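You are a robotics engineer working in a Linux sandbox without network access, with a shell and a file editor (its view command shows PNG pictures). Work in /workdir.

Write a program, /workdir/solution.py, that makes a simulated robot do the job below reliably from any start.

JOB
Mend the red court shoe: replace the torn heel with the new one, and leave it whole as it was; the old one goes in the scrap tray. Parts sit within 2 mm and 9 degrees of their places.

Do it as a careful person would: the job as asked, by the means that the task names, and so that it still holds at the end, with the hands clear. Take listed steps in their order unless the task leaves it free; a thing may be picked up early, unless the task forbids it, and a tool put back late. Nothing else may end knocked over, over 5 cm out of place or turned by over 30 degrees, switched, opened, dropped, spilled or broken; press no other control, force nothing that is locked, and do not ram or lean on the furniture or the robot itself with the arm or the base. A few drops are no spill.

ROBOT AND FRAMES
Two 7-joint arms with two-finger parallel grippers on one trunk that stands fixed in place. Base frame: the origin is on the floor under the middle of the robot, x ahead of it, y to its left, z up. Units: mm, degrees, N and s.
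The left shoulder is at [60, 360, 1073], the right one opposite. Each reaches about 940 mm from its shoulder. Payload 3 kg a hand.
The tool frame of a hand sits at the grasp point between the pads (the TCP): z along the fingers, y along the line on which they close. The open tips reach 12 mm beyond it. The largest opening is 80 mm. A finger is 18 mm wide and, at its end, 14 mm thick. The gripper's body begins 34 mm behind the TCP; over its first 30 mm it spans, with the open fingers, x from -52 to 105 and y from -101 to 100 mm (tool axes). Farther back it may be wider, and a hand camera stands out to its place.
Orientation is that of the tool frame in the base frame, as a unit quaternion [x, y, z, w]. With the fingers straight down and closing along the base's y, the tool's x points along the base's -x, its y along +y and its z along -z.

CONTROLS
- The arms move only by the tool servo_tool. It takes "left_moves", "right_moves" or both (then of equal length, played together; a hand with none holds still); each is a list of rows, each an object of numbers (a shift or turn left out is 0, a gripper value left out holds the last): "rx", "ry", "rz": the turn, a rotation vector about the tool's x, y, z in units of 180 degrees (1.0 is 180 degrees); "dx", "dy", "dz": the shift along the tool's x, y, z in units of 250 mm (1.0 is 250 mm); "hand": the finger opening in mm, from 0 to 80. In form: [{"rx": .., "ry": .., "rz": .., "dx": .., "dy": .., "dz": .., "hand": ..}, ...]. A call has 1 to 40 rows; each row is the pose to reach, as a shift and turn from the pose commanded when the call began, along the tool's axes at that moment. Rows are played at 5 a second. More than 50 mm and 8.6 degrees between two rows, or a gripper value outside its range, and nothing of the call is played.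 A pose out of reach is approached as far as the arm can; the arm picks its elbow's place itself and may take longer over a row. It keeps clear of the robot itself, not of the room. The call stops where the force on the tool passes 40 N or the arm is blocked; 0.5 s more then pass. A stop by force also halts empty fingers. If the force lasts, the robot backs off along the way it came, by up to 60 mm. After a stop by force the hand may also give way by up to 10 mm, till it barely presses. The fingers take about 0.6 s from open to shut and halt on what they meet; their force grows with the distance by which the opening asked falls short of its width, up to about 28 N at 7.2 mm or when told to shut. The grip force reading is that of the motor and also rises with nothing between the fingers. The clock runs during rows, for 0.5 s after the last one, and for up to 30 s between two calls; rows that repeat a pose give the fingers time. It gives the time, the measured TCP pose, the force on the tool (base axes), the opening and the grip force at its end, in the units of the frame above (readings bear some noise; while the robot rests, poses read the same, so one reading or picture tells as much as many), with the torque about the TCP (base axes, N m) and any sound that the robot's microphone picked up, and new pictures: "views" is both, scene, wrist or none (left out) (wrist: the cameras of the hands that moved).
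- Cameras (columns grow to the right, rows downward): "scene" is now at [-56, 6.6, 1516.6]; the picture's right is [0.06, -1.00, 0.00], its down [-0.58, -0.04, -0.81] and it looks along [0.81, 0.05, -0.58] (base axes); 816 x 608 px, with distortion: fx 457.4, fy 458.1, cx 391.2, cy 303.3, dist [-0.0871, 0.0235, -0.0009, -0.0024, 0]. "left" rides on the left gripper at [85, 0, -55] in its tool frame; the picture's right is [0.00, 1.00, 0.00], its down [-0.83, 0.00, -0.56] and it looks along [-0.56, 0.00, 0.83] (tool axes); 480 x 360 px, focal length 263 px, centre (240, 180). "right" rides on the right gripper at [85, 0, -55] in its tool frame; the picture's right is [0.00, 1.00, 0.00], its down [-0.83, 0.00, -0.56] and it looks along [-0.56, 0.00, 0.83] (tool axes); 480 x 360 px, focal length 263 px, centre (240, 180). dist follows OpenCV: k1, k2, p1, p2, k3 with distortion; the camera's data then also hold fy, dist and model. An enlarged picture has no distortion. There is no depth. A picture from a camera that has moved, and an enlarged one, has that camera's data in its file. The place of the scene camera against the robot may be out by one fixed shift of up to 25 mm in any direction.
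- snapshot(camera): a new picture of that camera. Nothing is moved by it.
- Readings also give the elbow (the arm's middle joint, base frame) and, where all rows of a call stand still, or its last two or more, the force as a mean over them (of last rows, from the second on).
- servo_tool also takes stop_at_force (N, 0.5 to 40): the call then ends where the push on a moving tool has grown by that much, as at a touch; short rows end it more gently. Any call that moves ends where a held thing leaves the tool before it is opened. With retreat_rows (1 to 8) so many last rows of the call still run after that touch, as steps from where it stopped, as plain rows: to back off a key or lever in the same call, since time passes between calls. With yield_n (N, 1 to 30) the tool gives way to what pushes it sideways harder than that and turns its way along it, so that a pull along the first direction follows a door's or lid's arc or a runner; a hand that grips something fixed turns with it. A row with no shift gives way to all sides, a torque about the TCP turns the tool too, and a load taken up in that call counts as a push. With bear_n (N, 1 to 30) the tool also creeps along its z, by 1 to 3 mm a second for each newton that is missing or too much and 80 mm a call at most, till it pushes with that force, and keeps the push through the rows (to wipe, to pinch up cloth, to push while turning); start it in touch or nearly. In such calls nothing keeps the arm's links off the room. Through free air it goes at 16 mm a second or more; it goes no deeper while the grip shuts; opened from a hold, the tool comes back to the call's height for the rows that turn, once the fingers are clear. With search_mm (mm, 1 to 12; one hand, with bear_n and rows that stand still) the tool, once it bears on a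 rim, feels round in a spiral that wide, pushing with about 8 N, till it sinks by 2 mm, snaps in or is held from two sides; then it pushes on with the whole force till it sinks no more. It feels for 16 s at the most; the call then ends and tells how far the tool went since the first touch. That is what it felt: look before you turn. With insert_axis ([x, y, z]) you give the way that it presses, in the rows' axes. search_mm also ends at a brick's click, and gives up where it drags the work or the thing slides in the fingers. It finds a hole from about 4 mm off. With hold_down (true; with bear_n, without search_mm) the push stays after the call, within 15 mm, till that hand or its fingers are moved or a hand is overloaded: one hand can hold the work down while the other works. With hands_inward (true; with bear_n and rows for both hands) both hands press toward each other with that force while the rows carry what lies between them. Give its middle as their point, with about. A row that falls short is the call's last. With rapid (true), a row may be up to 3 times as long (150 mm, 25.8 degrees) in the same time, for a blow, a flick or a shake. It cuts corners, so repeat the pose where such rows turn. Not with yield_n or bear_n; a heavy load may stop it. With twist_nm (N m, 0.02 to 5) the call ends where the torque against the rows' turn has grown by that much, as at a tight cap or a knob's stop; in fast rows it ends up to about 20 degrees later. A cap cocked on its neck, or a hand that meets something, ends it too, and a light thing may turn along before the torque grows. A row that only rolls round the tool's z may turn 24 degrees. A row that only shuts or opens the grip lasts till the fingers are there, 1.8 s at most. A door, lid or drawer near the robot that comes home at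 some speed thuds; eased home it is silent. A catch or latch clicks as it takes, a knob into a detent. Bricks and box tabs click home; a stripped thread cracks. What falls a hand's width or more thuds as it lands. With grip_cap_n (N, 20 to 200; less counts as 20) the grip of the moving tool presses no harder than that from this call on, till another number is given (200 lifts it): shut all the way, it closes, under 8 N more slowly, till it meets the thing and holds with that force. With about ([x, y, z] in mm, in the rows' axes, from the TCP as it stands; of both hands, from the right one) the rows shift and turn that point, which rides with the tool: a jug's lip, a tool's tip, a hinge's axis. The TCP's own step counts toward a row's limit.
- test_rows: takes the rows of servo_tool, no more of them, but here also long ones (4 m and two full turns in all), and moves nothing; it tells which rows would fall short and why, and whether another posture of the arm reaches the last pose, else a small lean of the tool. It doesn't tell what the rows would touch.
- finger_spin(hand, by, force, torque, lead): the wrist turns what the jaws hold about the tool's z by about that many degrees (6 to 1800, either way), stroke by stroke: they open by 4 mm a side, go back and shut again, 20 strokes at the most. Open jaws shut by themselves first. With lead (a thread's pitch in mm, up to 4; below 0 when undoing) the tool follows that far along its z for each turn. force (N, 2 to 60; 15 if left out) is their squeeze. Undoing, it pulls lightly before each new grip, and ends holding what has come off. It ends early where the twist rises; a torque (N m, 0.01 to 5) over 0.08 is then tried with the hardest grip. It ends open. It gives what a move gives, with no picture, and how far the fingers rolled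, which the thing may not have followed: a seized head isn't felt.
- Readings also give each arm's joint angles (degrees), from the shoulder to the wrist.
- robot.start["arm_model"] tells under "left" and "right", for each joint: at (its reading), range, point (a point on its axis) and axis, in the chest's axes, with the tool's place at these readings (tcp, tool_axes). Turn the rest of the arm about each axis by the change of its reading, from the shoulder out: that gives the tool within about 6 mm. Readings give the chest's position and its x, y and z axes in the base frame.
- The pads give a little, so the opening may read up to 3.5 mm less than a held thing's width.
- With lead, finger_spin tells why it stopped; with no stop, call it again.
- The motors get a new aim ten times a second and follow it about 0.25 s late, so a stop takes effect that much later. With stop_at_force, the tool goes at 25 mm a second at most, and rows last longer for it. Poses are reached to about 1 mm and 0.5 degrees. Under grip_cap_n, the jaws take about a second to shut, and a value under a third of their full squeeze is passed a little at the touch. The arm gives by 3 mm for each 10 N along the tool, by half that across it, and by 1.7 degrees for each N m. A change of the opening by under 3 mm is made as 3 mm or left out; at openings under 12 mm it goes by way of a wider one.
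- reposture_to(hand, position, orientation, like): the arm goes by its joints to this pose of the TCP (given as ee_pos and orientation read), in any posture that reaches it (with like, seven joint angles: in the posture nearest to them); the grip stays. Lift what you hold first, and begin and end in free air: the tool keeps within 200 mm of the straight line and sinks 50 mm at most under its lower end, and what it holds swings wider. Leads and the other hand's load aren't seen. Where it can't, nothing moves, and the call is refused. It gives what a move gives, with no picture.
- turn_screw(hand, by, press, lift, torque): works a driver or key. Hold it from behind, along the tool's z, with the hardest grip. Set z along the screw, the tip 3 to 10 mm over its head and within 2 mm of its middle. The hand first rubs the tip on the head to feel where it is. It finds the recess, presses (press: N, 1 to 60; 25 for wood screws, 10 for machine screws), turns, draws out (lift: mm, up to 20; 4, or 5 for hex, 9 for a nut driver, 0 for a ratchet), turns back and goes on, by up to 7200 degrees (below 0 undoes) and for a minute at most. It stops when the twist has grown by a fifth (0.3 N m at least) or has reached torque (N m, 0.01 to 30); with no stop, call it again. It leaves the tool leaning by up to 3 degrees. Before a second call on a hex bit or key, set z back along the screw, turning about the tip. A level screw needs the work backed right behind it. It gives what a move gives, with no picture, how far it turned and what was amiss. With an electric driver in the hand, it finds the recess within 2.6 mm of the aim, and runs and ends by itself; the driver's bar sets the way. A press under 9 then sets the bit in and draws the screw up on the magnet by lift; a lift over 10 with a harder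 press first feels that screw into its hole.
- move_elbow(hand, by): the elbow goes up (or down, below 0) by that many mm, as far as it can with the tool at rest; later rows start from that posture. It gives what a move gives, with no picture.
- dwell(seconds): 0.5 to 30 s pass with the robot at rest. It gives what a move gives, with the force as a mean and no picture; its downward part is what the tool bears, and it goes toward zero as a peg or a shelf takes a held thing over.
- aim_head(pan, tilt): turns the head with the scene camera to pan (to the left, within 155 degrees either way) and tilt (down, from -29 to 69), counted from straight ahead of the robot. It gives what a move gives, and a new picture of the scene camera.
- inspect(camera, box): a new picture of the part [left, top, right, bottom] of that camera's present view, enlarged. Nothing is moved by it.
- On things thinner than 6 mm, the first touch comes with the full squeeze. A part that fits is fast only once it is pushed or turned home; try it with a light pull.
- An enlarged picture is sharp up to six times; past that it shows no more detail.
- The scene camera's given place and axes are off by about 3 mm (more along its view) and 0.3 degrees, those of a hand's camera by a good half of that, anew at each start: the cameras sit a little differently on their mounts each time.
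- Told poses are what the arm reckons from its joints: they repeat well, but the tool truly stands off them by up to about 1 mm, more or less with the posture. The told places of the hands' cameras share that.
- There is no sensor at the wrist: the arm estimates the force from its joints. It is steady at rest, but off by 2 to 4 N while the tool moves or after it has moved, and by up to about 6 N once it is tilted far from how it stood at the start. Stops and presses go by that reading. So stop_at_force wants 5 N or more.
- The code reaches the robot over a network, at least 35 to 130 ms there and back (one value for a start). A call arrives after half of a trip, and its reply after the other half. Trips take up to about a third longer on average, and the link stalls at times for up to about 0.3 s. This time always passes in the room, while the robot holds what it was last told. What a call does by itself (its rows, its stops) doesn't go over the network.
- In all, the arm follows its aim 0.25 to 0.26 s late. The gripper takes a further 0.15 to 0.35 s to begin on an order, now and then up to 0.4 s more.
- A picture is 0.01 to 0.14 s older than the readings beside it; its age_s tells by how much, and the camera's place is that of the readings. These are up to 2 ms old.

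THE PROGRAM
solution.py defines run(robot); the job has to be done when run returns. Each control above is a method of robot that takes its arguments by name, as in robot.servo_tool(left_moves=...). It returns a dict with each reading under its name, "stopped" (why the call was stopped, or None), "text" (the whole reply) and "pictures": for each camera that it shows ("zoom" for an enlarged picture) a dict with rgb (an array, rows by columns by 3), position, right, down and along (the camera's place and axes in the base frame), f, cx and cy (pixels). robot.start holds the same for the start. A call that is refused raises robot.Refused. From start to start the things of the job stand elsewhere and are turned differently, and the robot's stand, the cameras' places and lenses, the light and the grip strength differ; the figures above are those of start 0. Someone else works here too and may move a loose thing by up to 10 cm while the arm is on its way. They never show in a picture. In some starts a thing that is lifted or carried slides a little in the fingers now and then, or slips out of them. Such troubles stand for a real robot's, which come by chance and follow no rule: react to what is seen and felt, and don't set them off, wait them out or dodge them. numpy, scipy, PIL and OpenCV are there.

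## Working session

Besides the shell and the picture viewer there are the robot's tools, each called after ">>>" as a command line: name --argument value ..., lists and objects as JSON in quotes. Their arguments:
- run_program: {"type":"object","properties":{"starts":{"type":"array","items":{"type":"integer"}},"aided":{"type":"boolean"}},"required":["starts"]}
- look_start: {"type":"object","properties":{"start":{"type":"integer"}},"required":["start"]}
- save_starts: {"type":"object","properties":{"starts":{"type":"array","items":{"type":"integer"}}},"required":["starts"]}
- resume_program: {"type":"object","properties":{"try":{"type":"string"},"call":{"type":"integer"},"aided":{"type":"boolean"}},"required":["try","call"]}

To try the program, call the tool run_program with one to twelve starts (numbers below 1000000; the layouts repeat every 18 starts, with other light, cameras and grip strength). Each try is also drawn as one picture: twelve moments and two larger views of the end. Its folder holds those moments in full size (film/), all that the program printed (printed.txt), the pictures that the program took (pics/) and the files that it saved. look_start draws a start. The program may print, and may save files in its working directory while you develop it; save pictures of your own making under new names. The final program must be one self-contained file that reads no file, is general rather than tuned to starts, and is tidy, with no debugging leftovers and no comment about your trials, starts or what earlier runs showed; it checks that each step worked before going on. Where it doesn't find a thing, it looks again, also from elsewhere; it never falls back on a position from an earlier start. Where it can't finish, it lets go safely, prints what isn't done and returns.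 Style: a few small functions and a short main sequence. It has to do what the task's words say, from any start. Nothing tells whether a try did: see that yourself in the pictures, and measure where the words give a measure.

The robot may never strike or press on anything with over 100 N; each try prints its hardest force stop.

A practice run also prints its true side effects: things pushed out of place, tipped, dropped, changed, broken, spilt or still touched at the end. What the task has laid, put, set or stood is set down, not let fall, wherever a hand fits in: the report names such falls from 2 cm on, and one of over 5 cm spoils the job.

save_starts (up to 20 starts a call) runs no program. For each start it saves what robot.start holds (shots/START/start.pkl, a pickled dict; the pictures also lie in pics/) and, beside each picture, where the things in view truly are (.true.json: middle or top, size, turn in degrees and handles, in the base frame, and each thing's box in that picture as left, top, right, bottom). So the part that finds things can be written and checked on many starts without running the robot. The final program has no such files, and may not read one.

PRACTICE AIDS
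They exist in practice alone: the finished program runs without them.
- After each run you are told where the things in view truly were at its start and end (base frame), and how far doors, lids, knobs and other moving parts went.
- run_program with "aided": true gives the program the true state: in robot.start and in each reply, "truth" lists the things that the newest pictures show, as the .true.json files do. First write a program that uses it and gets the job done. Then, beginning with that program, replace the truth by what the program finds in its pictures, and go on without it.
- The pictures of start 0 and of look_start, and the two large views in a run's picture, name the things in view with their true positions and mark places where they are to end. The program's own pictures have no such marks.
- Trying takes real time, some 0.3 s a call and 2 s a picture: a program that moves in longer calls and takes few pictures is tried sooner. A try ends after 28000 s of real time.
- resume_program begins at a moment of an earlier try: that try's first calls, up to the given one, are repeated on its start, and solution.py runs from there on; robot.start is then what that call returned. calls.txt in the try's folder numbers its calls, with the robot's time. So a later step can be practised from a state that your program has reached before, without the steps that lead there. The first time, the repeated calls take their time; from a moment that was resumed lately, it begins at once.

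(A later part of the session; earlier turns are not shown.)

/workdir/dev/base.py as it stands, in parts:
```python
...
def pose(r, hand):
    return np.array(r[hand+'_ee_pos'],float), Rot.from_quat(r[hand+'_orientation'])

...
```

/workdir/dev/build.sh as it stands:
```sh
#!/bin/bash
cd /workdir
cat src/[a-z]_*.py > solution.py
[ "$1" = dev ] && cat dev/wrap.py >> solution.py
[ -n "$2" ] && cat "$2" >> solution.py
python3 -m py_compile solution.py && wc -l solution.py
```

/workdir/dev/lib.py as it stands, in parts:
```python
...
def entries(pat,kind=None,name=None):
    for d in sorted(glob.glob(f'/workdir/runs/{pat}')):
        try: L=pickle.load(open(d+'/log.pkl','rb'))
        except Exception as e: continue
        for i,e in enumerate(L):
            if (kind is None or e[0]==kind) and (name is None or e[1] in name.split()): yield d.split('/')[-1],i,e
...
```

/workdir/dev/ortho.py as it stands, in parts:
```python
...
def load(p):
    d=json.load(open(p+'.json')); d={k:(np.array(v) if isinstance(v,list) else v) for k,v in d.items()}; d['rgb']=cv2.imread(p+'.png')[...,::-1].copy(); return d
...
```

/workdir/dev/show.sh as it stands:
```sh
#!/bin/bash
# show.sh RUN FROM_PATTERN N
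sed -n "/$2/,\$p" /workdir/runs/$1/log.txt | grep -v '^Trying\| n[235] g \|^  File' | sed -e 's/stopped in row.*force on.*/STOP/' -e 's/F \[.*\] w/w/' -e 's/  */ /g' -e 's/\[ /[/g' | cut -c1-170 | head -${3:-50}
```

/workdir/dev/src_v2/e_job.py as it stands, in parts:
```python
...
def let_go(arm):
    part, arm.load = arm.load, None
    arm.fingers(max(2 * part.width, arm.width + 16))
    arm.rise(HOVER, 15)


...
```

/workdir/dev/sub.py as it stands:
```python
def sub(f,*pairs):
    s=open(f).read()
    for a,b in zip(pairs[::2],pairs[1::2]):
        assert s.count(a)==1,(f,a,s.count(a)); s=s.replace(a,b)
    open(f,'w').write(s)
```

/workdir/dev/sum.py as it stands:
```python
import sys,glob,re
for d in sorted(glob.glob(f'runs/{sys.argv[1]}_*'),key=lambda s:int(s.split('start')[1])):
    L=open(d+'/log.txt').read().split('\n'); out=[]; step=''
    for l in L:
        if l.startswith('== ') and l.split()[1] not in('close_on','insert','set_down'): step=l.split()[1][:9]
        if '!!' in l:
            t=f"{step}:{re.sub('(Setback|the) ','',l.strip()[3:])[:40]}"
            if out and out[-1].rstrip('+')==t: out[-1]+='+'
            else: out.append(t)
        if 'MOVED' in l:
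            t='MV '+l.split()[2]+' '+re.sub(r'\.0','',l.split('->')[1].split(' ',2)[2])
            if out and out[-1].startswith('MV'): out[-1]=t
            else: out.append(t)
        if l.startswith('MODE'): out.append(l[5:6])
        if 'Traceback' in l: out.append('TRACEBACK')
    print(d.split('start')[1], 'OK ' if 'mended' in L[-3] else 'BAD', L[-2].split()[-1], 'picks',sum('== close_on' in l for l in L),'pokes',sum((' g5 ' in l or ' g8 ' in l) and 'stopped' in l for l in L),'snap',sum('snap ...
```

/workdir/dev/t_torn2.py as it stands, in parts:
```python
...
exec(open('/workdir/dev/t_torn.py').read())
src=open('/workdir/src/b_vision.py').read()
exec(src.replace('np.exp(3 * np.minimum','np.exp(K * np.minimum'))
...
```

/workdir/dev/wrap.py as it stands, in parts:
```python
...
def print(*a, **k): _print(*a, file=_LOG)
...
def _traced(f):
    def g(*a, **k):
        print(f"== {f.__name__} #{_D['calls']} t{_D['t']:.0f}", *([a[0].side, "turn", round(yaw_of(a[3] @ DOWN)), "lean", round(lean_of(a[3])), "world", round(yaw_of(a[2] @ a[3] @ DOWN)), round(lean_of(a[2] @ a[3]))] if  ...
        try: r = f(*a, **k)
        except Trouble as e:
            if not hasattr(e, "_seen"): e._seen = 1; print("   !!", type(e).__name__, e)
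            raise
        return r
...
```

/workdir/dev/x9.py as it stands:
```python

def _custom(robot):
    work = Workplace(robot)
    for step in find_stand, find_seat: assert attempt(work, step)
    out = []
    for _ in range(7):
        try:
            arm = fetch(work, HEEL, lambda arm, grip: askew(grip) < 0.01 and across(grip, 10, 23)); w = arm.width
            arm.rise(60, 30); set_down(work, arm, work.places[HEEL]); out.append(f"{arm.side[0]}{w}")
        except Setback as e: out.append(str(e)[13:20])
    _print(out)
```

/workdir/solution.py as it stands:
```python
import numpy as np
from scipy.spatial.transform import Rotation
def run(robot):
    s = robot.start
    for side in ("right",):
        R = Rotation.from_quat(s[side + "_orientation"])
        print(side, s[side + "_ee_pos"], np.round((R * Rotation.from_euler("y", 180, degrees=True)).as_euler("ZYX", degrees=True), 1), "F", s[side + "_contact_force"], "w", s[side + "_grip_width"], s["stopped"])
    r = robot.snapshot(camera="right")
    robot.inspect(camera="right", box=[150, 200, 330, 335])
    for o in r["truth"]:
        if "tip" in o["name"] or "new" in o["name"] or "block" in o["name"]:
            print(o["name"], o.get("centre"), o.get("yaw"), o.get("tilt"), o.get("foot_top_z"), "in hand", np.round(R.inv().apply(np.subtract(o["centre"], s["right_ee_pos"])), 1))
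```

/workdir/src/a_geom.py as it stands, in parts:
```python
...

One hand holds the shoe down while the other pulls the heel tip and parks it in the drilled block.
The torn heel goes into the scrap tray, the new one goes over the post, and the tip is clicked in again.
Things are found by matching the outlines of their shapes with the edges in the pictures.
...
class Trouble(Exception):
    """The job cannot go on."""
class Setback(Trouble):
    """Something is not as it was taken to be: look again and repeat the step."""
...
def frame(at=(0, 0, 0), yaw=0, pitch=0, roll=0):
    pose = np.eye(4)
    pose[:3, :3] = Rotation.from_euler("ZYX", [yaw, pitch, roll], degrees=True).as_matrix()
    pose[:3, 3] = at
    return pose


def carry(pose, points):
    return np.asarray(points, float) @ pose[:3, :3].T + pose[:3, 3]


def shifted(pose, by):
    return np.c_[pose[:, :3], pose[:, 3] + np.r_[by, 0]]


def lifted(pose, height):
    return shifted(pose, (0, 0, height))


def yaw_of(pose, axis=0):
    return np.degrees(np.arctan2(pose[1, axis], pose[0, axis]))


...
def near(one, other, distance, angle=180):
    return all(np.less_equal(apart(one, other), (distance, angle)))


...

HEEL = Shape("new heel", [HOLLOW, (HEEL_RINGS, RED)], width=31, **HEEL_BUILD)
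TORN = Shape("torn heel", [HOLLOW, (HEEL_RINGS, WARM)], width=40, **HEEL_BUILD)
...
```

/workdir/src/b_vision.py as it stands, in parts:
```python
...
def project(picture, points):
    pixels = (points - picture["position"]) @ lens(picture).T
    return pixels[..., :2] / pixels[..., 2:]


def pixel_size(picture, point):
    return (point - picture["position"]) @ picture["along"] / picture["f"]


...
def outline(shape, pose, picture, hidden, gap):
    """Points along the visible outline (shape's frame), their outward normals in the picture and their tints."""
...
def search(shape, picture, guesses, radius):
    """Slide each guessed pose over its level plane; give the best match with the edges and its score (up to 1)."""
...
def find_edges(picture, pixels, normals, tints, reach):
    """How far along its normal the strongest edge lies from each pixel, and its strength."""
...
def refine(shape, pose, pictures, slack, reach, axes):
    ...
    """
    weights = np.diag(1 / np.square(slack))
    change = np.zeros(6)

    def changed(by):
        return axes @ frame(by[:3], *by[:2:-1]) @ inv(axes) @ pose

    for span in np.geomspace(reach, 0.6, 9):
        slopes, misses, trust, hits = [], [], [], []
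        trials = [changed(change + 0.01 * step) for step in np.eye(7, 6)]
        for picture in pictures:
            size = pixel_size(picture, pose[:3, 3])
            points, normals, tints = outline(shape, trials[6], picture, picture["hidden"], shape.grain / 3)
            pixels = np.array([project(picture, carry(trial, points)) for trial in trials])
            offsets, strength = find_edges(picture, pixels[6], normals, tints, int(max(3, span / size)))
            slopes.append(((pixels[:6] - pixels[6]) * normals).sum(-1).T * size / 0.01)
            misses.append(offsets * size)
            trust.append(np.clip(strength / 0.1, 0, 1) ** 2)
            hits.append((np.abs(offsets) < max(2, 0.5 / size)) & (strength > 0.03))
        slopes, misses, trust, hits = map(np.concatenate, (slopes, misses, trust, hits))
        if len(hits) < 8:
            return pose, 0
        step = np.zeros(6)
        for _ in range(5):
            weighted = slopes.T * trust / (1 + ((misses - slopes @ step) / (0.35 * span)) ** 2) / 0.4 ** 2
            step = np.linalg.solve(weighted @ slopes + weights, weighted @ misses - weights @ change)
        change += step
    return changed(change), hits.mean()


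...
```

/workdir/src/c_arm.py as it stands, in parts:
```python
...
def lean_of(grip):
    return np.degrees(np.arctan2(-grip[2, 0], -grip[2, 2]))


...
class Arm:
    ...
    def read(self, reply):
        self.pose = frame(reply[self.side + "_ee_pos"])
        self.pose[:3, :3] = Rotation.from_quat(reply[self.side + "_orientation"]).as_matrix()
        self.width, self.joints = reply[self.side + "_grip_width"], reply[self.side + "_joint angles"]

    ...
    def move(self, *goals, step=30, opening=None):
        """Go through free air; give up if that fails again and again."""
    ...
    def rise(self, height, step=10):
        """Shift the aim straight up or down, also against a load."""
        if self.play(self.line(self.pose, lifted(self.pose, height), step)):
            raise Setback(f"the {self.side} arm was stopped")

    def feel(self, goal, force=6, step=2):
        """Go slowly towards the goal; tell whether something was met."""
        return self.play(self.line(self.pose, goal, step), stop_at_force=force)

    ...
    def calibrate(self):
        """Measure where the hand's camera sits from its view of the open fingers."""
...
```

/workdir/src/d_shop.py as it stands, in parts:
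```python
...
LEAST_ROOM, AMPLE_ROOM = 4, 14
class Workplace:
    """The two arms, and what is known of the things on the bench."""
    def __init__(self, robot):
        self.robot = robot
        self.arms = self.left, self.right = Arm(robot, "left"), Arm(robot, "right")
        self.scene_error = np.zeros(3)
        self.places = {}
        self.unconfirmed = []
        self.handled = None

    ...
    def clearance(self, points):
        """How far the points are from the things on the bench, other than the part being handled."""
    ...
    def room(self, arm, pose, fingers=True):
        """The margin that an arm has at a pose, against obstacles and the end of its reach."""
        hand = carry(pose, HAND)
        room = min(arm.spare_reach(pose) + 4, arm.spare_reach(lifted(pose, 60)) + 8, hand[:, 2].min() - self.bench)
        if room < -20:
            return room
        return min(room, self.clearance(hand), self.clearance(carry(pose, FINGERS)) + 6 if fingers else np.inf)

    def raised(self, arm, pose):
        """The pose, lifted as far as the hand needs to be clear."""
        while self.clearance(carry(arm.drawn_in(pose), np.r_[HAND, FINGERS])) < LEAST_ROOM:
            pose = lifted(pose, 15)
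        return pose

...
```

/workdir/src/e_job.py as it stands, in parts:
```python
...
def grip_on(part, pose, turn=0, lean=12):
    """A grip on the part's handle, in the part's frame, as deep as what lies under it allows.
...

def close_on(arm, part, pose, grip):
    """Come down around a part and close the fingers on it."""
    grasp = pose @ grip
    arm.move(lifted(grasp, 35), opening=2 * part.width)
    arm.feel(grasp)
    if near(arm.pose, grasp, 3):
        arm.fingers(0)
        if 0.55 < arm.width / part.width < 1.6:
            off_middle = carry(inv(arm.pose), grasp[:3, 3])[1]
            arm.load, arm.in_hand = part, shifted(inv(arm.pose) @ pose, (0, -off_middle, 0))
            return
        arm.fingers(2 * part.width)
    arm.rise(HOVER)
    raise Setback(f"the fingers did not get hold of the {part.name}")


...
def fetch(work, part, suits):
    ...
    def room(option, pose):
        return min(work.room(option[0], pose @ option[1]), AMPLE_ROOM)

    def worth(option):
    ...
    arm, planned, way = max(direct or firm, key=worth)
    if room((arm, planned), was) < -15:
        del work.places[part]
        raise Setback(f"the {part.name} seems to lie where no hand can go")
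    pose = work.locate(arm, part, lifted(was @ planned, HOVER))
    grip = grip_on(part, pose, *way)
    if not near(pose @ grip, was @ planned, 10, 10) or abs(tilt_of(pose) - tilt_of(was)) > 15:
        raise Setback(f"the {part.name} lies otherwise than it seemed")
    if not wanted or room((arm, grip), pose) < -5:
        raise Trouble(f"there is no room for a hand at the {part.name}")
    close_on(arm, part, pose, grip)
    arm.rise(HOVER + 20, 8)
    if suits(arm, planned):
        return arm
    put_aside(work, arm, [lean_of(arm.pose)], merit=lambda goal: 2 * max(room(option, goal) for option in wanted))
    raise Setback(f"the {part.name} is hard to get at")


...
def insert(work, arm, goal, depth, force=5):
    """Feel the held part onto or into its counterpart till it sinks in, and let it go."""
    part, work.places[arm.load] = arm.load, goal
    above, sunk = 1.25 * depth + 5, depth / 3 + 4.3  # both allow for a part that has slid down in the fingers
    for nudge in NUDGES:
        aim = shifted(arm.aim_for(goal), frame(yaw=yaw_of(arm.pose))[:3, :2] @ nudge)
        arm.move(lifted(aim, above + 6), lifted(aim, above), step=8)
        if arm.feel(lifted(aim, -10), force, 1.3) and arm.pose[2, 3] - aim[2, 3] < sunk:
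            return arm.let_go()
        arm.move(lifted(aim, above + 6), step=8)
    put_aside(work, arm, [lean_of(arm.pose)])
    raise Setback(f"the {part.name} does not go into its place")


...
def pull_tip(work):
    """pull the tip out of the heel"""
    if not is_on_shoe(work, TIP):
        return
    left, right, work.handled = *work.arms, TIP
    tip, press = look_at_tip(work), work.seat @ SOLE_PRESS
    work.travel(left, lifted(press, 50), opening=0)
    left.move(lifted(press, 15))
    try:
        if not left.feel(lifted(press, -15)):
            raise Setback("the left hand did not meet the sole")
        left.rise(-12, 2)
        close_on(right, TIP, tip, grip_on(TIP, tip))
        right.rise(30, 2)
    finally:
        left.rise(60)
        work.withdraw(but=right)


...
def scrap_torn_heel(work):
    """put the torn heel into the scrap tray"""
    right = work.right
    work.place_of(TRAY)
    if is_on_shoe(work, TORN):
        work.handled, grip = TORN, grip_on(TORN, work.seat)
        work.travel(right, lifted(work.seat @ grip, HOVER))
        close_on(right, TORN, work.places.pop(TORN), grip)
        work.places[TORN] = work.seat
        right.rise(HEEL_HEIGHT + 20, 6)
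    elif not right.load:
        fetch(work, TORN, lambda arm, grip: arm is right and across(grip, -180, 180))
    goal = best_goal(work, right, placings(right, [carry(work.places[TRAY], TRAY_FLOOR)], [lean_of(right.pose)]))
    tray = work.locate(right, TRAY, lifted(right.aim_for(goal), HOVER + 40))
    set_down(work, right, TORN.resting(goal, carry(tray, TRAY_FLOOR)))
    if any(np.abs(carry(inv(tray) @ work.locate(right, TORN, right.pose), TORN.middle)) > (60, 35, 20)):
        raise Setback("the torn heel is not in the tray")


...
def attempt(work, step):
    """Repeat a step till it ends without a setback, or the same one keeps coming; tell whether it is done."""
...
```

View /tmp/m.png

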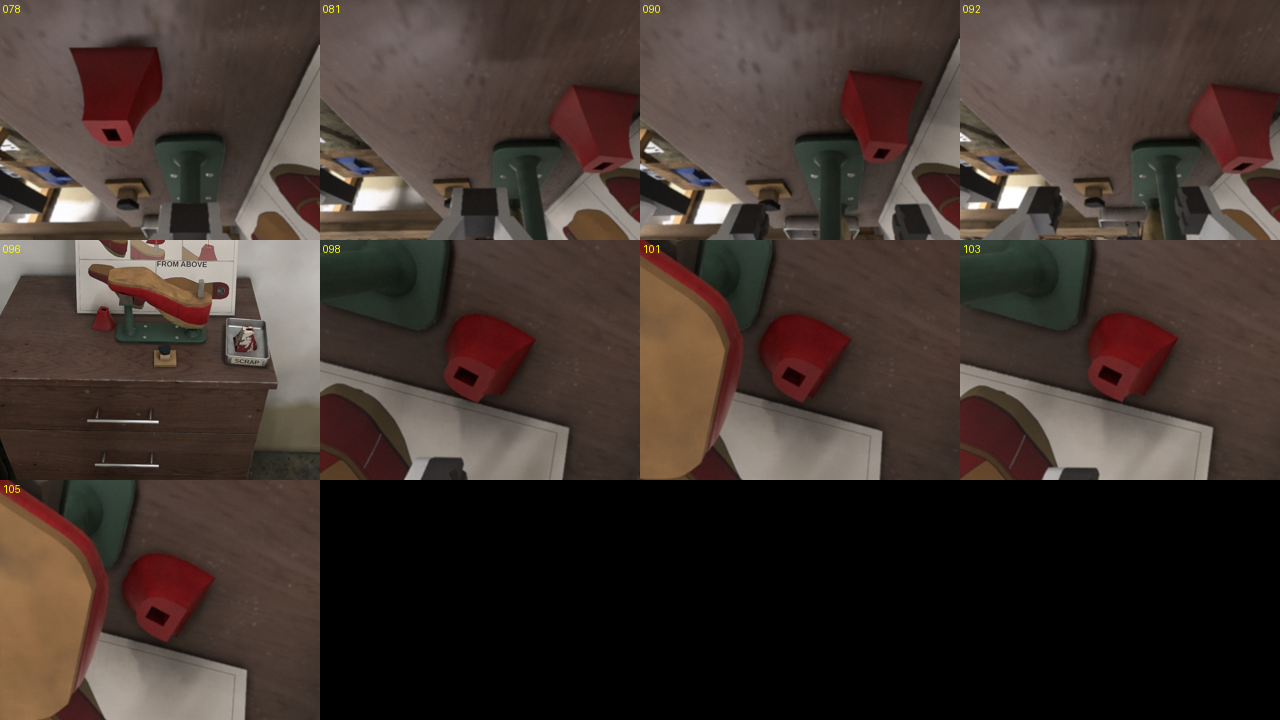

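```bash
cd /workdir; dev/build.sh >/dev/null; cat dev/lib.py; python3 - <<'E'
import glob,re,numpy as np
seen=set()
for f in sorted(glob.glob('runs/*/log.txt')):
    t=open(f).read()
    if 'MODE' in t or '_custom(robot)' in open(f.replace('log.txt','solution.py')).read(): continue
    for name in 'new heel','scrap tray','drilled block':
        m=re.search('MOVED '+name+r' @\d+ (\[.*?\]) y(\S+) -> @(\d+) (\[.*?\]) y(\S+) t(\S+)',t)
        if m:
            a,b=np.array(eval(m[1])),np.array(eval(m[4]))
            if (tuple(a),tuple(b)) not in seen: print(f[5:-8],name,a[:2],b-a,round(np.linalg.norm(b-a)),float(m[5])-float(m[2]),m[6]); seen.add((tuple(a),tuple(b)))
E
ls shots | tr '\n' ' '
```

```text
import pickle,glob,sys,time
import numpy as np, cv2
np.set_printoptions(suppress=True,precision=1,linewidth=200)
for _f in sorted(glob.glob('/workdir/src/[a-z]_*.py')): exec(open(_f).read())
def prep(p):
    p=dict(p); p["planes"]=np.moveaxis(cv2.GaussianBlur(p["rgb"].astype(np.float32),(0,0),1.3),-1,0); p["hidden"]=p["hidden"].copy(); return p
def entries(pat,kind=None,name=None):
    for d in sorted(glob.glob(f'/workdir/runs/{pat}')):
        try: L=pickle.load(open(d+'/log.pkl','rb'))
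        except Exception as e: continue
        for i,e in enumerate(L):
            if (kind is None or e[0]==kind) and (name is None or e[1] in name.split()): yield d.split('/')[-1],i,e
def draw(shape,pose,pic,txt=''):
    im=np.ascontiguousarray(pic["rgb"]).copy(); im[pic["hidden"]>0,2]=160
    pts=outline(shape,pose,pic,pic["hidden"],shape.grain/2)[0]
    for u in project(pic,carry(pose,pts)) if len(pts) else (): cv2.circle(im,tuple(np.round(u*16).astype(int)),14,(0,255,0),-1,shift=4)
    cv2.putText(im,txt,(4,16),0,.55,(255,255,0),1); return im
def sheet(ims,c=3,w=480):
    ims=[cv2.resize(i,(w,w*3//4),interpolation=cv2.INTER_AREA) for i in ims]
    while len(ims)%c: ims.append(np.zeros_like(ims[0]))
    cv2.imwrite('/workdir/pics/m.png',np.vstack([np.hstack(ims[i:i+c]) for i in range(0,len(ims),c)])[...,::-1])
def ypr(p): return Rotation.from_matrix(p[:3,:3]).as_euler('ZYX',degrees=True)
import json
def load_pic(path):
    j=json.load(open(path+'.json')); j=j.get('camera',j) if isinstance(j.get('camera'),dict) else j
    p=dict(rgb=cv2.imread(path+'.png')[...,::-1].copy(),**{k:np.array(j[k],float) for k in("position","right","down","along")},f=j['f'],cx=j['cx']-.5,cy=j['cy']-.5)
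    p['hidden']=np.zeros(p['rgb'].shape[:2],np.uint8); return prep(p)
016_start19 new heel [719. 233.] [23. 74.  0.] 77 2.0 0
016_start22 new heel [676. 137.] [ 39. -50.   0.] 63 7.0 0
018_start24 new heel [725. 230.] [-39. -42.   0.] 57 2.0 0
020_start32 new heel [678. 218.] [-44. -37.   0.] 57 0.0 0
025_start38 new heel [614.  83.] [-14.  50.   0.] 52 -2.0 0
025_start43 new heel [639. 225.] [57. 42.  0.] 71 -11.0 0
033_start58 new heel [676. 137.] [44. 45.  0.] 63 6.0 0
045_start3 new heel [709. -21.] [  2.  -6. -38.] 39 1.0 0
046_start36 new heel [657.  95.] [12. 56.  0.] 57 3.0 0
046_start7 new heel [639. 225.] [-44. -82.   0.] 93 11.0 0
061_start92 new heel [614.  83.] [ -8. -58.   0.] 59 3.0 0
0 1 10 11 12 13 14 15 16 17 2 3 4 5 6 7 8 9 
```

```bash
cd /workdir; cat > dev/t_cover.py <<'E'
exec(open('dev/lib.py').read())
import os
class R:
    start={s+k:v for s in('left','right') for k,v in (('_ee_pos',[500,0,1200]),('_orientation',[0,1,0,0]),('_grip_width',80),('_joint angles',[0]*7))}
    start['pictures']={s:dict(position=np.zeros(3)) for s in('left','right')}
def layouts():
    if os.path.exists('dev/layouts.pkl'): return pickle.load(open('dev/layouts.pkl','rb'))
    out={}
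    for d in sorted(glob.glob('runs/04[5-7]_*')+glob.glob('runs/03[34]_*'),reverse=True):
        n=int(d.split('start')[1])%18
        if n in out: continue
        try:
            L=[e for e in pickle.load(open(d+'/log.pkl','rb')) if e[0]=='match']
            first=lambda n:next(e[5] for e in L if e[1]==n and e[6]>(.25 if n in('TRAY','HEEL','BLOCK') else 0))
            seat=first('HEAD'); err=(first('STAND')-seat)[:3,3]
            out[n]={'STAND':seat,**{k:shifted(first(k),-err) for k in('LEAFLET','TRAY','BLOCK','HEEL')}}
        except Exception as e: pass
    pickle.dump(out,open('dev/layouts.pkl','wb')); return out
def samples(N,seed=0):
    rng=np.random.default_rng(seed)
    for n,P in sorted(layouts().items()):
        w=Workplace(R); w.places={globals()[k]:v for k,v in P.items()}; w.places[TIP]=w.places[BLOCK]; w.handled=HEEL; h=P['HEEL'].copy(); h[2,3]=w.bench+46; k=0
        while k<N:
            a=rng.uniform(0,2*np.pi); r=rng.uniform(50,100)
            p=frame(h[:3,3]+(r*np.cos(a),r*np.sin(a),0),yaw_of(h)+rng.uniform(-12,12))
            x,y,_=carry(inv(w.seat),p[:3,3])
            if y>175 or y<-75: continue
            if (-22-25<x<203+22 and abs(y)<37+22) or norm(p[:2,3]-w.places[BLOCK][:2,3])<55: continue
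            if w.clearance(carry(p,HEEL.corners))<-8: continue
            k+=1; yield n,w,p,(x,y)
if __name__=='__main__':
    print(len(layouts()))
    for n,P in sorted(layouts().items()): print(n,P['STAND'][:2,3],'heel',carry(inv(P['STAND']),P['HEEL'][:3,3])[:2],'leaf',carry(inv(P['STAND']),P['LEAFLET'][:3,3])[:2],'block',carry(inv(P['STAND']),P['BLOCK'][:3,3])[:2])
    res=[]
    for n,w,p,xy in samples(14):
        opts=[(arm,grip_on(HEEL,p,*way)) for arm in w.arms for way in product(ALL_ROUND,LEANS)]
        res.append((max(w.room(a,p@g) for a,g in opts),n,np.round(xy)))
    r=np.array([x[0] for x in res]); print(len(r),[(t,round((r<t).mean(),3)) for t in(4,0,-5,-15)])
    print([(round(a),n,tuple(map(int,xy))) for a,n,xy in res if a<4])
E
time python3 dev/t_cover.py
```

```text
17
0 [ 761.7 -125.2] heel [221.4 107.1] leaf [ 79.4 -85.5] block [ 71.9 100.3]
1 [761.3 -27.2] heel [259.3  45.9] leaf [137.2 -86.9] block [115.8 108.7]
2 [711.2 -76.1] heel [156.5  99.6] leaf [123.1 -76.6] block [15.5 93.4]
3 [710.4 -27.4] heel [173.8 107. ] leaf [136.4 -71.9] block [ 82.8 105.6]
4 [ 711.  -177.3] heel [313.2  42.9] leaf [ 74.8 -94. ] block [ 30.1 108.4]
5 [ 710.7 -176.9] heel [356.  -19.6] leaf [ 67.5 -91.1] block [ 25.2 115.2]
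6 [761.2 -76.6] heel [305.9  35.4] leaf [ 79.7 -82.9] block [76.1 97.1]
7 [711.6 -75.9] heel [297.7  77.4] leaf [ 54.1 -72.9] block [120.3 107. ]
8 [710.2 -76.6] heel [223.6 106.9] leaf [ 66.7 -75.3] block [94.8 96. ]
9 [711.7 -26.7] heel [316.   29.6] leaf [184.8 -87.3] block [124.4 111.7]
10 [761.5 -76.6] heel [292.1  66.2] leaf [172.9 -95.7] block [ 15.9 109.5]
11 [761.9 -76.5] heel [264.2  47.9] leaf [109.6 -85.1] block [78.1 96.8]
12 [ 762. -127.] heel [289.1  51.4] leaf [ 78.5 -63.5] block [ 26.1 114.6]
13 [711.7 -77.2] heel [279.1  85.2] leaf [ 71.7 -65.7] block [113.3  98.8]
14 [711.1 -77.4] heel [296.7  34.3] leaf [ 62.8 -68. ] block [ 71.5 101.7]
15 [760.8 -77.2] heel [277.7  24.9] leaf [114.7 -87.1] block [ 21.6 118.2]
17 [ 760.7 -126.6] heel [279.7  -4.6] leaf [ 60.6 -77.9] block [ 16.6 105.8]
238 [(4, np.float64(0.092)), (0, np.float64(0.059)), (-5, np.float64(0.021)), (-15, np.float64(0.0))]
[(-2, 0, (182, 60)), (-6, 1, (237, -24)), (0, 1, (237, -5)), (3, 1, (276, -38)), (3, 2, (93, 68)), (0, 4, (240, -12)), (1, 4, (238, -3)), (-4, 6, (239, -32)), (-5, 7, (230, 8)), (-2, 8, (175, 62)), (-1, 8, (188, 61)), (1, 11, (196, 61)), (-10, 11, (241, -35)), (-12, 11, (233, -37)), (0, 12, (234, 15)), (-5, 13, (226, 27)), (-2, 14, (248, -39)), (-2, 14, (231, 27)), (-9, 14, (235, -36)), (1, 15, (194, 63)), (-3, 15, (249, -47)), (-4, 15, (242, -29))]
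real	1m18.475s
user	1m18.252s
sys	0m0.352s
```

```bash
cd /workdir; nproc; cat > dev/t_cover2.py <<'E'
__name__='x'; exec(open('dev/t_cover.py').read())
from multiprocessing import Pool
S=[(n,w,p,xy) for n,w,p,xy in samples(40,1) if xy[0]<290 and xy[1]<75]
def best(w,p,turns,leans,asides=(0,)):
    return max((w.room(w.left if p[1,3]>-999 and a==0 else w.right,p@grip_on(HEEL,p,t,l)@frame((0,s,0))),t,l,s) for a in(0,1) for t in turns for l in leans for s in asides)
def f(k):
    n,w,p,xy=S[k]; b=best(w,p,ALL_ROUND,LEANS)
    if b[0]>=4: return None
    return n,np.round(xy),b,best(w,p,ALL_ROUND,(-20,-40,-60,-70,2)),best(w,p,np.arange(7.5,360,15),LEANS),best(w,p,ALL_ROUND,LEANS,(-15,15))
with Pool() as P: res=[r for r in P.map(f,range(len(S))) if r]
print(len(S),len(res))
for r in sorted(res,key=lambda r:r[2][0])[:25]: print(r[0],r[1],*[f"{b[0]:.0f}({b[1]},{b[2]},{b[3]})" for b in r[2:]])
E
time OMP_NUM_THREADS=1 python3 dev/t_cover2.py
```

```text
2Traceback (most recent call last):
  File "/workdir/dev/t_cover2.py", line 10, in <module>
    with Pool() as P: res=[r for r in P.map(f,range(len(S))) if r]
                                      ~~~~~^^^^^^^^^^^^^^^^^
    return self._map_async(func, iterable, mapstar, chunksize).get()
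           ~~~~~~~~~~~~~~~~~~~~~~~~~~~~~~~~~~~~~~~~~~~~~~~~~~~~~~~^^
    raise self._value
    put(task)
    ~~~^^^^^^
    self._send_bytes(_ForkingPickler.dumps(obj))
                     ~~~~~~~~~~~~~~~~~~~~~^^^^^
    cls(buf, protocol).dump(obj)
    ~~~~~~~~~~~~~~~~~~~~~~~^^^^^
_pickle.PicklingError: Can't pickle <function f at 0x7f50c590b240>: import of module 'x' failed

real	0m0.596s
user	0m0.536s
sys	0m0.049s
```

```bash
cd /workdir; sed -i "1s/.*/exec(open('dev\/t_cover.py').read().split('if __name__')[0])/" dev/t_cover2.py; time OMP_NUM_THREADS=1 OPENBLAS_NUM_THREADS=1 python3 dev/t_cover2.py
```

```text
176 61
17 [228. -49.] -16(135,-50,0) -5(120,-70,0) -8(127.5,-50,0) -13(120,-50,15)
17 [228. -42.] -14(120,-50,0) -3(120,-70,0) -10(127.5,-50,0) -12(30,-10,15)
1 [235. -41.] -14(225,-50,0) -8(225,-70,0) -12(202.5,-50,0) -8(105,-10,15)
15 [238. -54.] -13(180,-50,0) -11(195,-70,0) -12(67.5,-10,0) -8(75,-10,15)
1 [241. -40.] -11(105,-10,0) -11(210,-40,0) -13(112.5,-10,0) -8(120,-10,15)
1 [234. -32.] -10(225,-50,0) -8(225,-70,0) -9(202.5,-50,0) -10(0,21,-15)
15 [251. -58.] -9(180,-50,0) -8(180,-60,0) -10(67.5,-10,0) -7(60,-10,15)
6 [228.   8.] -8(195,28,0) 2(15,-70,0) -6(187.5,28,0) -5(75,-50,-15)
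17 [235. -38.] -7(120,-50,0) -5(120,-70,0) -9(142.5,-50,0) -5(120,-50,-15)
15 [269. -55.] -7(60,-10,0) -2(195,-70,0) -5(67.5,-10,0) -3(60,-10,15)
17 [245. -65.] -7(105,-50,0) -5(105,-60,0) -7(112.5,-50,0) -6(105,-50,15)
17 [229.  13.] -6(285,28,0) -0(105,-70,0) -5(292.5,28,0) -3(180,-50,-15)
11 [246. -34.] -6(45,-50,0) -6(45,-60,0) -9(292.5,-10,0) -5(195,28,-15)
12 [244. -29.] -6(90,-50,0) 2(90,-70,0) -6(82.5,-50,0) -4(240,28,-15)
11 [242. -31.] -6(45,-50,0) -4(60,-70,0) -9(22.5,-50,0) -2(195,28,-15)
6 [231. -22.] -5(195,28,0) -8(15,-60,0) -8(187.5,28,0) -2(180,28,-15)
6 [228.  16.] -5(210,28,0) 2(15,-70,0) -6(202.5,28,0) -5(90,-50,-15)
15 [257. -41.] -5(75,-10,0) -1(195,-60,0) -7(82.5,-10,0) 1(75,-10,15)
1 [245. -26.] -4(15,28,0) 1(225,-70,0) -3(22.5,28,0) -1(0,28,-15)
1 [231.   3.] -4(0,28,0) -0(195,-70,0) -3(7.5,28,0) -3(0,28,-15)
7 [232.   9.] -4(135,28,0) 2(315,-70,0) -2(127.5,28,0) -1(15,-50,-15)
11 [236.  -3.] -4(195,28,0) -2(15,-60,0) -0(187.5,28,0) 1(180,28,-15)
3 [227.  28.] -4(345,28,0) 2(195,-70,0) -5(337.5,28,0) -2(105,-50,15)
2 [68. 62.] -4(315,28,0) 3(120,-60,0) -4(322.5,28,0) -2(120,-50,15)
4 [254. -31.] -3(165,-50,0) 2(180,-70,0) 1(172.5,-50,0) 4(330,28,-15)
real	1m5.573s
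user	1m58.438s
sys	0m0.055s
```

```bash
cd /workdir; sed -n 129,140p dev/src_v4/e_job.py; python3 - <<'E'
import glob,re,numpy as np,collections
H=collections.defaultdict(list)
for f in sorted(glob.glob('runs/0[3-6]*/log.txt')):
    L=open(f).read().split('\n'); step=''; ins=False
    for i,l in enumerate(L):
        if l.startswith('== '):
            w=l.split()[1]
            if w in('park_tip','fit_tip','fit_new_heel'): step=w
            ins=w=='insert'
        m=re.search(r' g(5|8|24) \[\s*(\S+)\s+(\S+)\s+(\S+?)\s*\] F.*stopped',l)
        if m and (ins or m[1]=='24') and step!='fit_new_heel':
            nxt=next((x for x in L[i+1:i+4] if re.search(r'#\d+ t\d+ [lr] n',x)),'')
            released=' n5 g ' in nxt
            H[step,m[1],released].append(round(float(m[4])))
for k,v in H.items(): print(k,sorted(collections.Counter(v).items()))
E
```

```text
def insert(work, arm, goal, depth, force=5):
    """Feel the held part onto or into its counterpart till it sinks in, and let it go."""
    part, work.places[arm.load] = arm.load, goal
    for nudge in NUDGES:
        aim = shifted(arm.aim_for(goal), frame(yaw=yaw_of(arm.pose))[:3, :2] @ nudge)
        arm.move(lifted(aim, depth + 14), lifted(aim, depth + 8), step=8)
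        if arm.feel(lifted(aim, -10), force, 1.3) and arm.pose[2, 3] - aim[2, 3] < 8.3:
            return arm.let_go()
        arm.move(lifted(aim, depth + 14), step=8)
    put_aside(work, arm, [lean_of(arm.pose)])
    raise Setback(f"the {part.name} does not go into its place")

('park_tip', '5', True) [(887, 1), (888, 22), (889, 38), (890, 21), (891, 1)]
('fit_tip', '8', False) [(1035, 2), (1036, 2)]
('fit_tip', '8', True) [(1026, 2), (1027, 13), (1028, 19), (1029, 5), (1030, 1)]
('fit_tip', '24', True) [(1029, 1), (1030, 36), (1031, 2), (1039, 1), (1041, 2)]
('park_tip', '5', False) [(899, 3), (900, 3), (901, 2), (902, 3)]
```

```bash
cd /workdir; cat > dev/t_shift.py <<'E'
exec(open('dev/lib.py').read())
rows=[]
for d in sorted(glob.glob('runs/0'+sys.argv[1]+'_*')):
    try: L=[e for e in pickle.load(open(d+'/log.pkl','rb')) if e[0]=='match' and e[1] in('HEAD','BORE') and e[6]>.3]
    except Exception: continue
    if len(L)<6 or 'MODE' in open(d+'/log.txt').read(): continue
    x=np.array([e[5][:2,3] for e in L]); x=x-x[1]
    rows.append((d[5:],x[[2,3,-2,-1],0]))
A=np.array([r[1] for r in rows]); print(len(A),A.mean(0),A.std(0))
for n,x in rows:
    if abs(x).max()>1.7: print(n,x)
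E
python3 dev/t_shift.py '[2-6]?'; grep -ho "truly, at the end.*" /dev/null; ls runs/065_start95/pics | grep zoom.png | cut -c1-3 | tr '\n' ' '
```

```text
45 [0.2 0.3 0.5 0.5] [0.6 0.7 0.8 0.8]
025_start42 [ 1.8 -0.6 -0.1 -0.3]
045_start1 [1.  1.6 1.7 2.1]
045_start10 [-1.7  0.2  0.6  0.3]
045_start11 [0.2 1.5 2.2 1.5]
045_start7 [0.3 2.6 2.3 1.2]
046_start0 [0.3 0.4 1.9 1.2]
046_start36 [1.  1.6 2.8 2.5]
002 005 007 009 011 013 015 017 020 022 024 027 044 047 062 065 073 075 078 080 088 090 099 101 104 106 113 116 123 125 133 135 
```

```bash
cd /workdir; cat > dev/t_both.py <<'E'
exec(open('dev/lib.py').read())
import collections
out=collections.defaultdict(list)
for run,i,e in list(entries('04[5-9]_*','match'))+list(entries('05[0-9]_*','match')):
    sh=globals()[e[1]]
    if len(e[2])!=2 or e[6]<=sh.least_merit: continue
    s=[]
    for p in map(prep,e[2]):
        pts,nrm,tints=outline(sh,e[5],p,p['hidden'],sh.grain/3); size=pixel_size(p,e[5][:3,3])
        if len(pts)<8: s.append((np.nan,len(pts))); continue
        off,st=find_edges(p,project(p,carry(e[5],pts)),nrm,tints,int(max(3,.6/size)))
        s.append((((abs(off)<max(2,.5/size))&(st>.03)).mean(),len(pts)))
    mean=np.nansum([a*n for a,n in s])/sum(n for a,n in s)
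    out[e[1]].append((e[6]*np.nanmin([a for a,n in s])/mean,e[6],run,i,s))
for k,v in out.items():
    v.sort(key=lambda r:r[0]); print(k,len(v),globals()[k].least_merit,[(round(a,2),round(b,2),r,[round(float(x),2) for x,n in s]) for a,b,r,i,s in v[:4]])
E
python3 dev/t_both.py | sed 's/np.float[0-9]*//g'
```

```text
HEAD 118 0.33 [((0.34), (0.35), '050_start18', [0.63, 0.68]), ((0.42), (0.45), '047_start17', [0.87, 0.99]), ((0.46), (0.53), '045_start0', [0.76, 0.97]), ((0.48), (0.52), '046_start0', [0.8, 0.93])]
BLOCK 36 0.2 [((0.47), (0.55), '045_start3', [0.72, 0.98]), ((0.49), (0.56), '046_start3', [0.74, 0.99]), ((0.49), (0.55), '045_start4', [0.77, 0.98]), ((0.52), (0.59), '045_start9', [0.78, 1.0])]
TRAY 35 0.2 [((0.21), (0.25), '050_start22', [0.51, 0.72]), ((0.24), (0.25), '051_start29', [0.98, 0.99]), ((0.3), (0.3), '053_start27', [0.96, 0.99]), ((0.33), (0.34), '050_start18', [0.95, 0.98])]
TORN 100 0.2 [((0.15), (0.24), '050_start24', [0.57, 0.26]), ((0.15), (0.2), '050_start24', [0.47, 0.28]), ((0.17), (0.22), '050_start24', [0.53, 0.34]), ((0.17), (0.2), '053_start27', [0.71, 0.91])]
HEEL 143 0.2 [((0.47), (0.48), '047_start2', [1.0, 0.96]), ((0.51), (0.56), '047_start5', [0.95, 0.78]), ((0.52), (0.58), '045_start5', [0.97, 0.76]), ((0.55), (0.6), '047_start15', [0.98, 0.82])]
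BORE 64 0.2 [((0.36), (0.62), '045_start7', [1.0, 0.4]), ((0.43), (0.73), '047_start15', [1.0, 0.42]), ((0.49), (0.7), '047_start7', [1.0, 0.55]), ((0.8), (0.82), '047_start17', [0.94, 1.0])]
TIP 20 0.3 [((0.75), (0.77), '045_start2', [0.9, 0.95]), ((0.77), (0.8), '046_start36', [0.93, 1.0]), ((0.77), (0.8), '045_start5', [0.93, 1.0]), ((0.78), (0.8), '046_start0', [0.93, 1.0])]
TOPPLED 2 0.3 [((0.47), (0.49), '049_start17', [0.74, 0.8]), ((0.47), (0.48), '049_start17', [0.85, 0.82])]
```

```bash
cd /workdir; cat dev/sub.py; python3 - <<'E'
exec(open('dev/sub.py').read())
sub('src/b_vision.py',
'''        slopes, misses, trust, hits = [], [], [], []
''','''        slopes, misses, trust, shares = [], [], [], []
''',
'''            hits.append((np.abs(offsets) < max(2, 0.5 / size)) & (strength > 0.03))
        slopes, misses, trust, hits = map(np.concatenate, (slopes, misses, trust, hits))
        if len(hits) < 8:
            return pose, 0
''','''            if len(points) >= 8:
                shares.append(np.mean((np.abs(offsets) < max(2, 0.5 / size)) & (strength > 0.03)))
        if not shares:
            return pose, 0
        slopes, misses, trust = map(np.concatenate, (slopes, misses, trust))
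''',
'''    return changed(change), hits.mean()
''','''    return changed(change), min(np.mean(shares), 1.5 * min(shares))
''')
sub('src/d_shop.py',
'''        self.unconfirmed = []
        self.handled''','''        self.unconfirmed, self.missed_grasps = [], []
        self.handled''')
sub('src/e_job.py',
'''def close_on(arm, part, pose, grip):
    """Come down around a part and close the fingers on it."""
    grasp = pose @ grip
    arm.move(lifted(grasp, 35), opening=2 * part.width)
''','''def close_on(work, arm, part, pose, grip):
    """Feel down around a part from a clear height and close the fingers on it."""
    grasp = pose @ grip
    arm.move(work.raised(arm, lifted(grasp, 35)), opening=2 * part.width)
''',
'''    arm.rise(HOVER)
    raise Setback(f"the fingers''','''    work.missed_grasps.append(grasp)
    arm.rise(HOVER)
    raise Setback(f"the fingers''',
'''        return min(work.room(option[0], pose @ option[1]), AMPLE_ROOM)
''','''        misses = sum(near(pose @ option[1], missed, 20, 20) for missed in work.missed_grasps)
        return min(work.room(option[0], pose @ option[1]), AMPLE_ROOM) - 8 * misses
''',
'''    if not wanted or room((arm, grip), pose) < -5:
        raise Trouble(f"there is no room for a hand at the {part.name}")
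    close_on(arm, part, pose, grip)
''','''    if not wanted:
        raise Trouble(f"no grip on the {part.name} suits")
    close_on(work, arm, part, pose, grip)
''',
'close_on(right, TIP,','close_on(work, right, TIP,',
'close_on(right, TORN,','close_on(work, right, TORN,',
'''    above, sunk = 1.25 * depth + 5, depth / 3 + 4.3  # both allow for a part that has slid down in the fingers
''','''    above, sunk = 1.25 * depth + 5, 0.38 * depth + 2  # both allow for a part that has slid down in the fingers
''',
'''        if arm.feel(lifted(aim, -10), force, 1.3) and arm.pose[2, 3] - aim[2, 3] < sunk:
            return arm.let_go()
''','''        for push in force, 2 * force:  # the harder push is for a part that has entered but sticks
            if not arm.feel(lifted(aim, -10), push, 1.3) or arm.pose[2, 3] - aim[2, 3] > depth - 1.5:
                break
            if arm.pose[2, 3] - aim[2, 3] < sunk:
                return arm.let_go()
''')
sub('dev/wrap.py','[a[0].side, "turn", round(yaw_of(a[3] @ DOWN)), "lean", round(lean_of(a[3])), "world", round(yaw_of(a[2] @ a[3] @ DOWN)), round(lean_of(a[2] @ a[3]))]',
 '[a[1].side, "turn", round(yaw_of(a[4] @ DOWN)), "lean", round(lean_of(a[4])), "world", round(yaw_of(a[3] @ a[4] @ DOWN)), round(lean_of(a[3] @ a[4])), "room", round(a[0].room(a[1], a[3] @ a[4]))]')
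E
grep -n "close_on" dev/*.py | cut -c1-120; dev/build.sh dev
```

```text
def sub(f,*pairs):
    s=open(f).read()
    for a,b in zip(pairs[::2],pairs[1::2]):
        assert s.count(a)==1,(f,a,s.count(a)); s=s.replace(a,b)
    open(f,'w').write(s)
dev/fallback_v1.py:658:def close_on(arm, part, pose, grip):
dev/fallback_v1.py:737:    close_on(arm, part, pose, grip)
dev/fallback_v1.py:847:        close_on(right, TIP, tip, grip_on(TIP, tip))
dev/fallback_v1.py:875:        close_on(right, TORN, work.places.pop(TORN), grip)
dev/fallback_v2.py:702:def close_on(arm, part, pose, grip):
dev/fallback_v2.py:780:    close_on(arm, part, pose, grip)
dev/fallback_v2.py:892:        close_on(right, TIP, tip, grip_on(TIP, tip))
dev/fallback_v2.py:919:        close_on(right, TORN, work.places.pop(TORN), grip)
dev/slides.py:8:        if l.startswith('== close_on'): cur=dict(h=[],slip=False,t=int(re.search(r' t(\d+)',l)[1])); pic
dev/sum.py:5:        if l.startswith('== ') and l.split()[1] not in('close_on','insert','set_down'): step=l.split()[1][:
dev/sum.py:16:    print(d.split('start')[1], 'OK ' if 'mended' in L[-3] else 'BAD', L[-2].split()[-1], 'picks',sum('== c
dev/wrap.py:79:        print(f"== {f.__name__} #{_D['calls']} t{_D['t']:.0f}", *([a[1].side, "turn", round(yaw_of(a[4] @
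dev/wrap.py:87:for _n in "find_stand find_seat pull_tip park_tip scrap_torn_heel fit_new_heel fit_tip insert close_on se
1091 solution.py
```

>>> run_program --starts '[101,103]' --aided true

```text
start 101: the program ran to its end; ended at 253 s after 124 calls; force stops 0; side effects: none; picture: runs/069_start101/film.png
truly, at the start (base frame, mm): new heel middle [719.0, 189.0, 873.0], turned 88.0 degrees; small heel tip middle [761.0, -76.0, 1006.0], turned 90.0 degrees; torn heel middle [761.0, -76.0, 984.0], turned 90.0 degrees; scrap tray top [722.0, -192.0, 854.0], turned -96.0 degrees; red court shoe middle [762.0, 15.0, 945.0], turned 90.0 degrees; scrap tray middle [722.0, -192.0, 864.0], turned -96.0 degrees
truly, at the end (base frame, mm): new heel middle [762.0, -76.0, 984.0], turned 90.0 degrees; small heel tip middle [761.0, -77.0, 1006.0], turned 89.0 degrees; torn heel middle [721.0, -193.0, 877.0], turned 90.0 degrees; scrap tray top [722.0, -192.0, 854.0], turned -96.0 degrees
truly, parts that move: top stock chest drawer slides from 0 (shut) to 343 (open) mm: 0 at the start, 0 to 0 on the way, 0 at the end; second stock chest drawer slides from 0 (shut) to 343 (open) mm: 0 at the start, 0 to 0 on the way, 0 at the end

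start 103: the program ran to its end; ended at 230 s after 114 calls; force stops 0; side effects: none; picture: runs/069_start103/film.png
truly, at the start (base frame, mm): new heel middle [627.0, 203.0, 873.0], turned 150.0 degrees; small heel tip middle [711.0, -77.0, 1006.0], turned 90.0 degrees; torn heel middle [711.0, -76.0, 984.0], turned 90.0 degrees; scrap tray top [675.0, -190.0, 854.0], turned -87.0 degrees; red court shoe middle [712.0, 15.0, 945.0], turned 90.0 degrees; scrap tray middle [675.0, -190.0, 864.0], turned -87.0 degrees; drilled block middle [614.0, 39.0, 862.0], turned -104.0 degrees
truly, at the end (base frame, mm): new heel middle [711.0, -76.0, 984.0], turned 90.0 degrees; small heel tip middle [711.0, -77.0, 1006.0], turned 89.0 degrees; torn heel middle [674.0, -190.0, 877.0], turned 90.0 degrees; scrap tray top [675.0, -190.0, 854.0], turned -87.0 degrees
truly, parts that move: top stock chest drawer slides from 0 (shut) to 343 (open) mm: 0 at the start, 0 to 0 on the way, 0 at the end; second stock chest drawer slides from 0 (shut) to 343 (open) mm: 0 at the start, 0 to 0 on the way, 0 at the end
```

```bash
cd /workdir; python3 dev/sum.py 069; dev/show.sh 069_start101 '== fit_new_heel' 14; cat > dev/x10.py <<'E'

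def _custom(robot):
    P = %s
    work = Workplace(robot)
    work.places = {globals()[n]: np.array(p) for n, p in P.items()}
    work.places[TIP] = work.places[BLOCK]; del work.places[HEEL]
    work.places[TORN] = lifted(work.places[TRAY], 22)
    for arm in work.arms: arm.calibrate()
    print("The shoe is mended." if attempt(work, fit_new_heel) else "FAILED")
E
python3 - <<'E'
import pickle
P=pickle.load(open('dev/layouts.pkl','rb'))[11]
open('/tmp/x10.py','w').write(open('dev/x10.py').read()%str({k:v.round(4).tolist() for k,v in P.items()}))
E
dev/build.sh dev /tmp/x10.py
```

```text
101 OK  253.3 picks 5 pokes 3 snap 1 | fit_new_h:new heel is hard to get at
103 OK  230.3 picks 5 pokes 3 snap 1 | fit_new_h:new heel is hard to get at
== fit_new_heel #59 t109
 match new heel r30 merit 0.80 1s [718.4 189.1 895.9] ypr [87.3 0. 0. ] mid [718.5 189.8 872.9] truth@64 [719. 189. 873.] y88 t0 [22, 23]
== close_on #64 t121 left turn 180 lean 21 world -93 21 room 21
 #66 t128 l n19 g6 [718.8 190.9 888. ] w 61.7 
 #68 t133 HELD new heel [4.2 0.2 13.9 0. 179.4] hand z 952
== set_down #68 t133 [693.1 244. 896. ] ypr [89.7 -0. -0.1]
 #69 t136 HELD new heel [3. -0.1 13.9 0. -179.8] hand z 918
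 #70 t140 l n24 g6 [693.7 245.9 888.1] w 33.7 STOP
 #70 t140 HELD new heel [4.5 0.3 14.5 0. -179.8] hand z 888
 !! Setback the new heel is hard to get at
== fit_new_heel #72 t144
 match new heel r30 merit 0.78 1s [693.4 243.7 896.2] ypr [89.7 0. -0.1] mid [693.5 244.5 873.2] truth@76 [694. 244. 873.] y90 t0 [24, 25]
== close_on #76 t149 left turn -90 lean 21 world 0 21 room 24
 #78 t156 l n19 g6 [692.2 243.3 888.5] w 62.4 
1100 solution.py
```

>>> resume_program --try "065_start101" --call 85 --aided true

```text
start 101: the program ran to its end; ended at 272 s after 54 calls; force stops 0; side effects: none; picture: runs/070_start101/film.png
truly, at the start (base frame, mm): new heel middle [719.0, 189.0, 873.0], turned 88.0 degrees; small heel tip middle [761.0, -76.0, 1006.0], turned 90.0 degrees; torn heel middle [761.0, -76.0, 984.0], turned 90.0 degrees; scrap tray top [722.0, -192.0, 854.0], turned -96.0 degrees; red court shoe middle [762.0, 15.0, 945.0], turned 90.0 degrees; scrap tray middle [722.0, -192.0, 864.0], turned -96.0 degrees
truly, at the end (base frame, mm): new heel middle [801.0, 162.0, 873.0], turned 76.0 degrees; small heel tip middle [668.0, 4.0, 872.0], turned 15.0 degrees; torn heel middle [722.0, -192.0, 877.0], turned 90.0 degrees; scrap tray top [722.0, -192.0, 854.0], turned -96.0 degrees; red court shoe middle [762.0, 15.0, 945.0], turned 90.0 degrees; leaflet middle [940.0, 31.0, 983.0], turned -90.0 degrees; drilled block middle [667.0, 3.0, 862.0], turned -88.0 degrees; scrap tray middle [722.0, -192.0, 864.0], turned -96.0 degrees; top stock chest drawer middle [755.0, 100.0, 723.0], slid to 0.0 (shut 0.0, open 343.0)
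truly, parts that move: top stock chest drawer slides from 0 (shut) to 343 (open) mm: 0 at the start, 0 to 0 on the way, 0 at the end; second stock chest drawer slides from 0 (shut) to 343 (open) mm: 0 at the start, 0 to 0 on the way, 0 at the end
```

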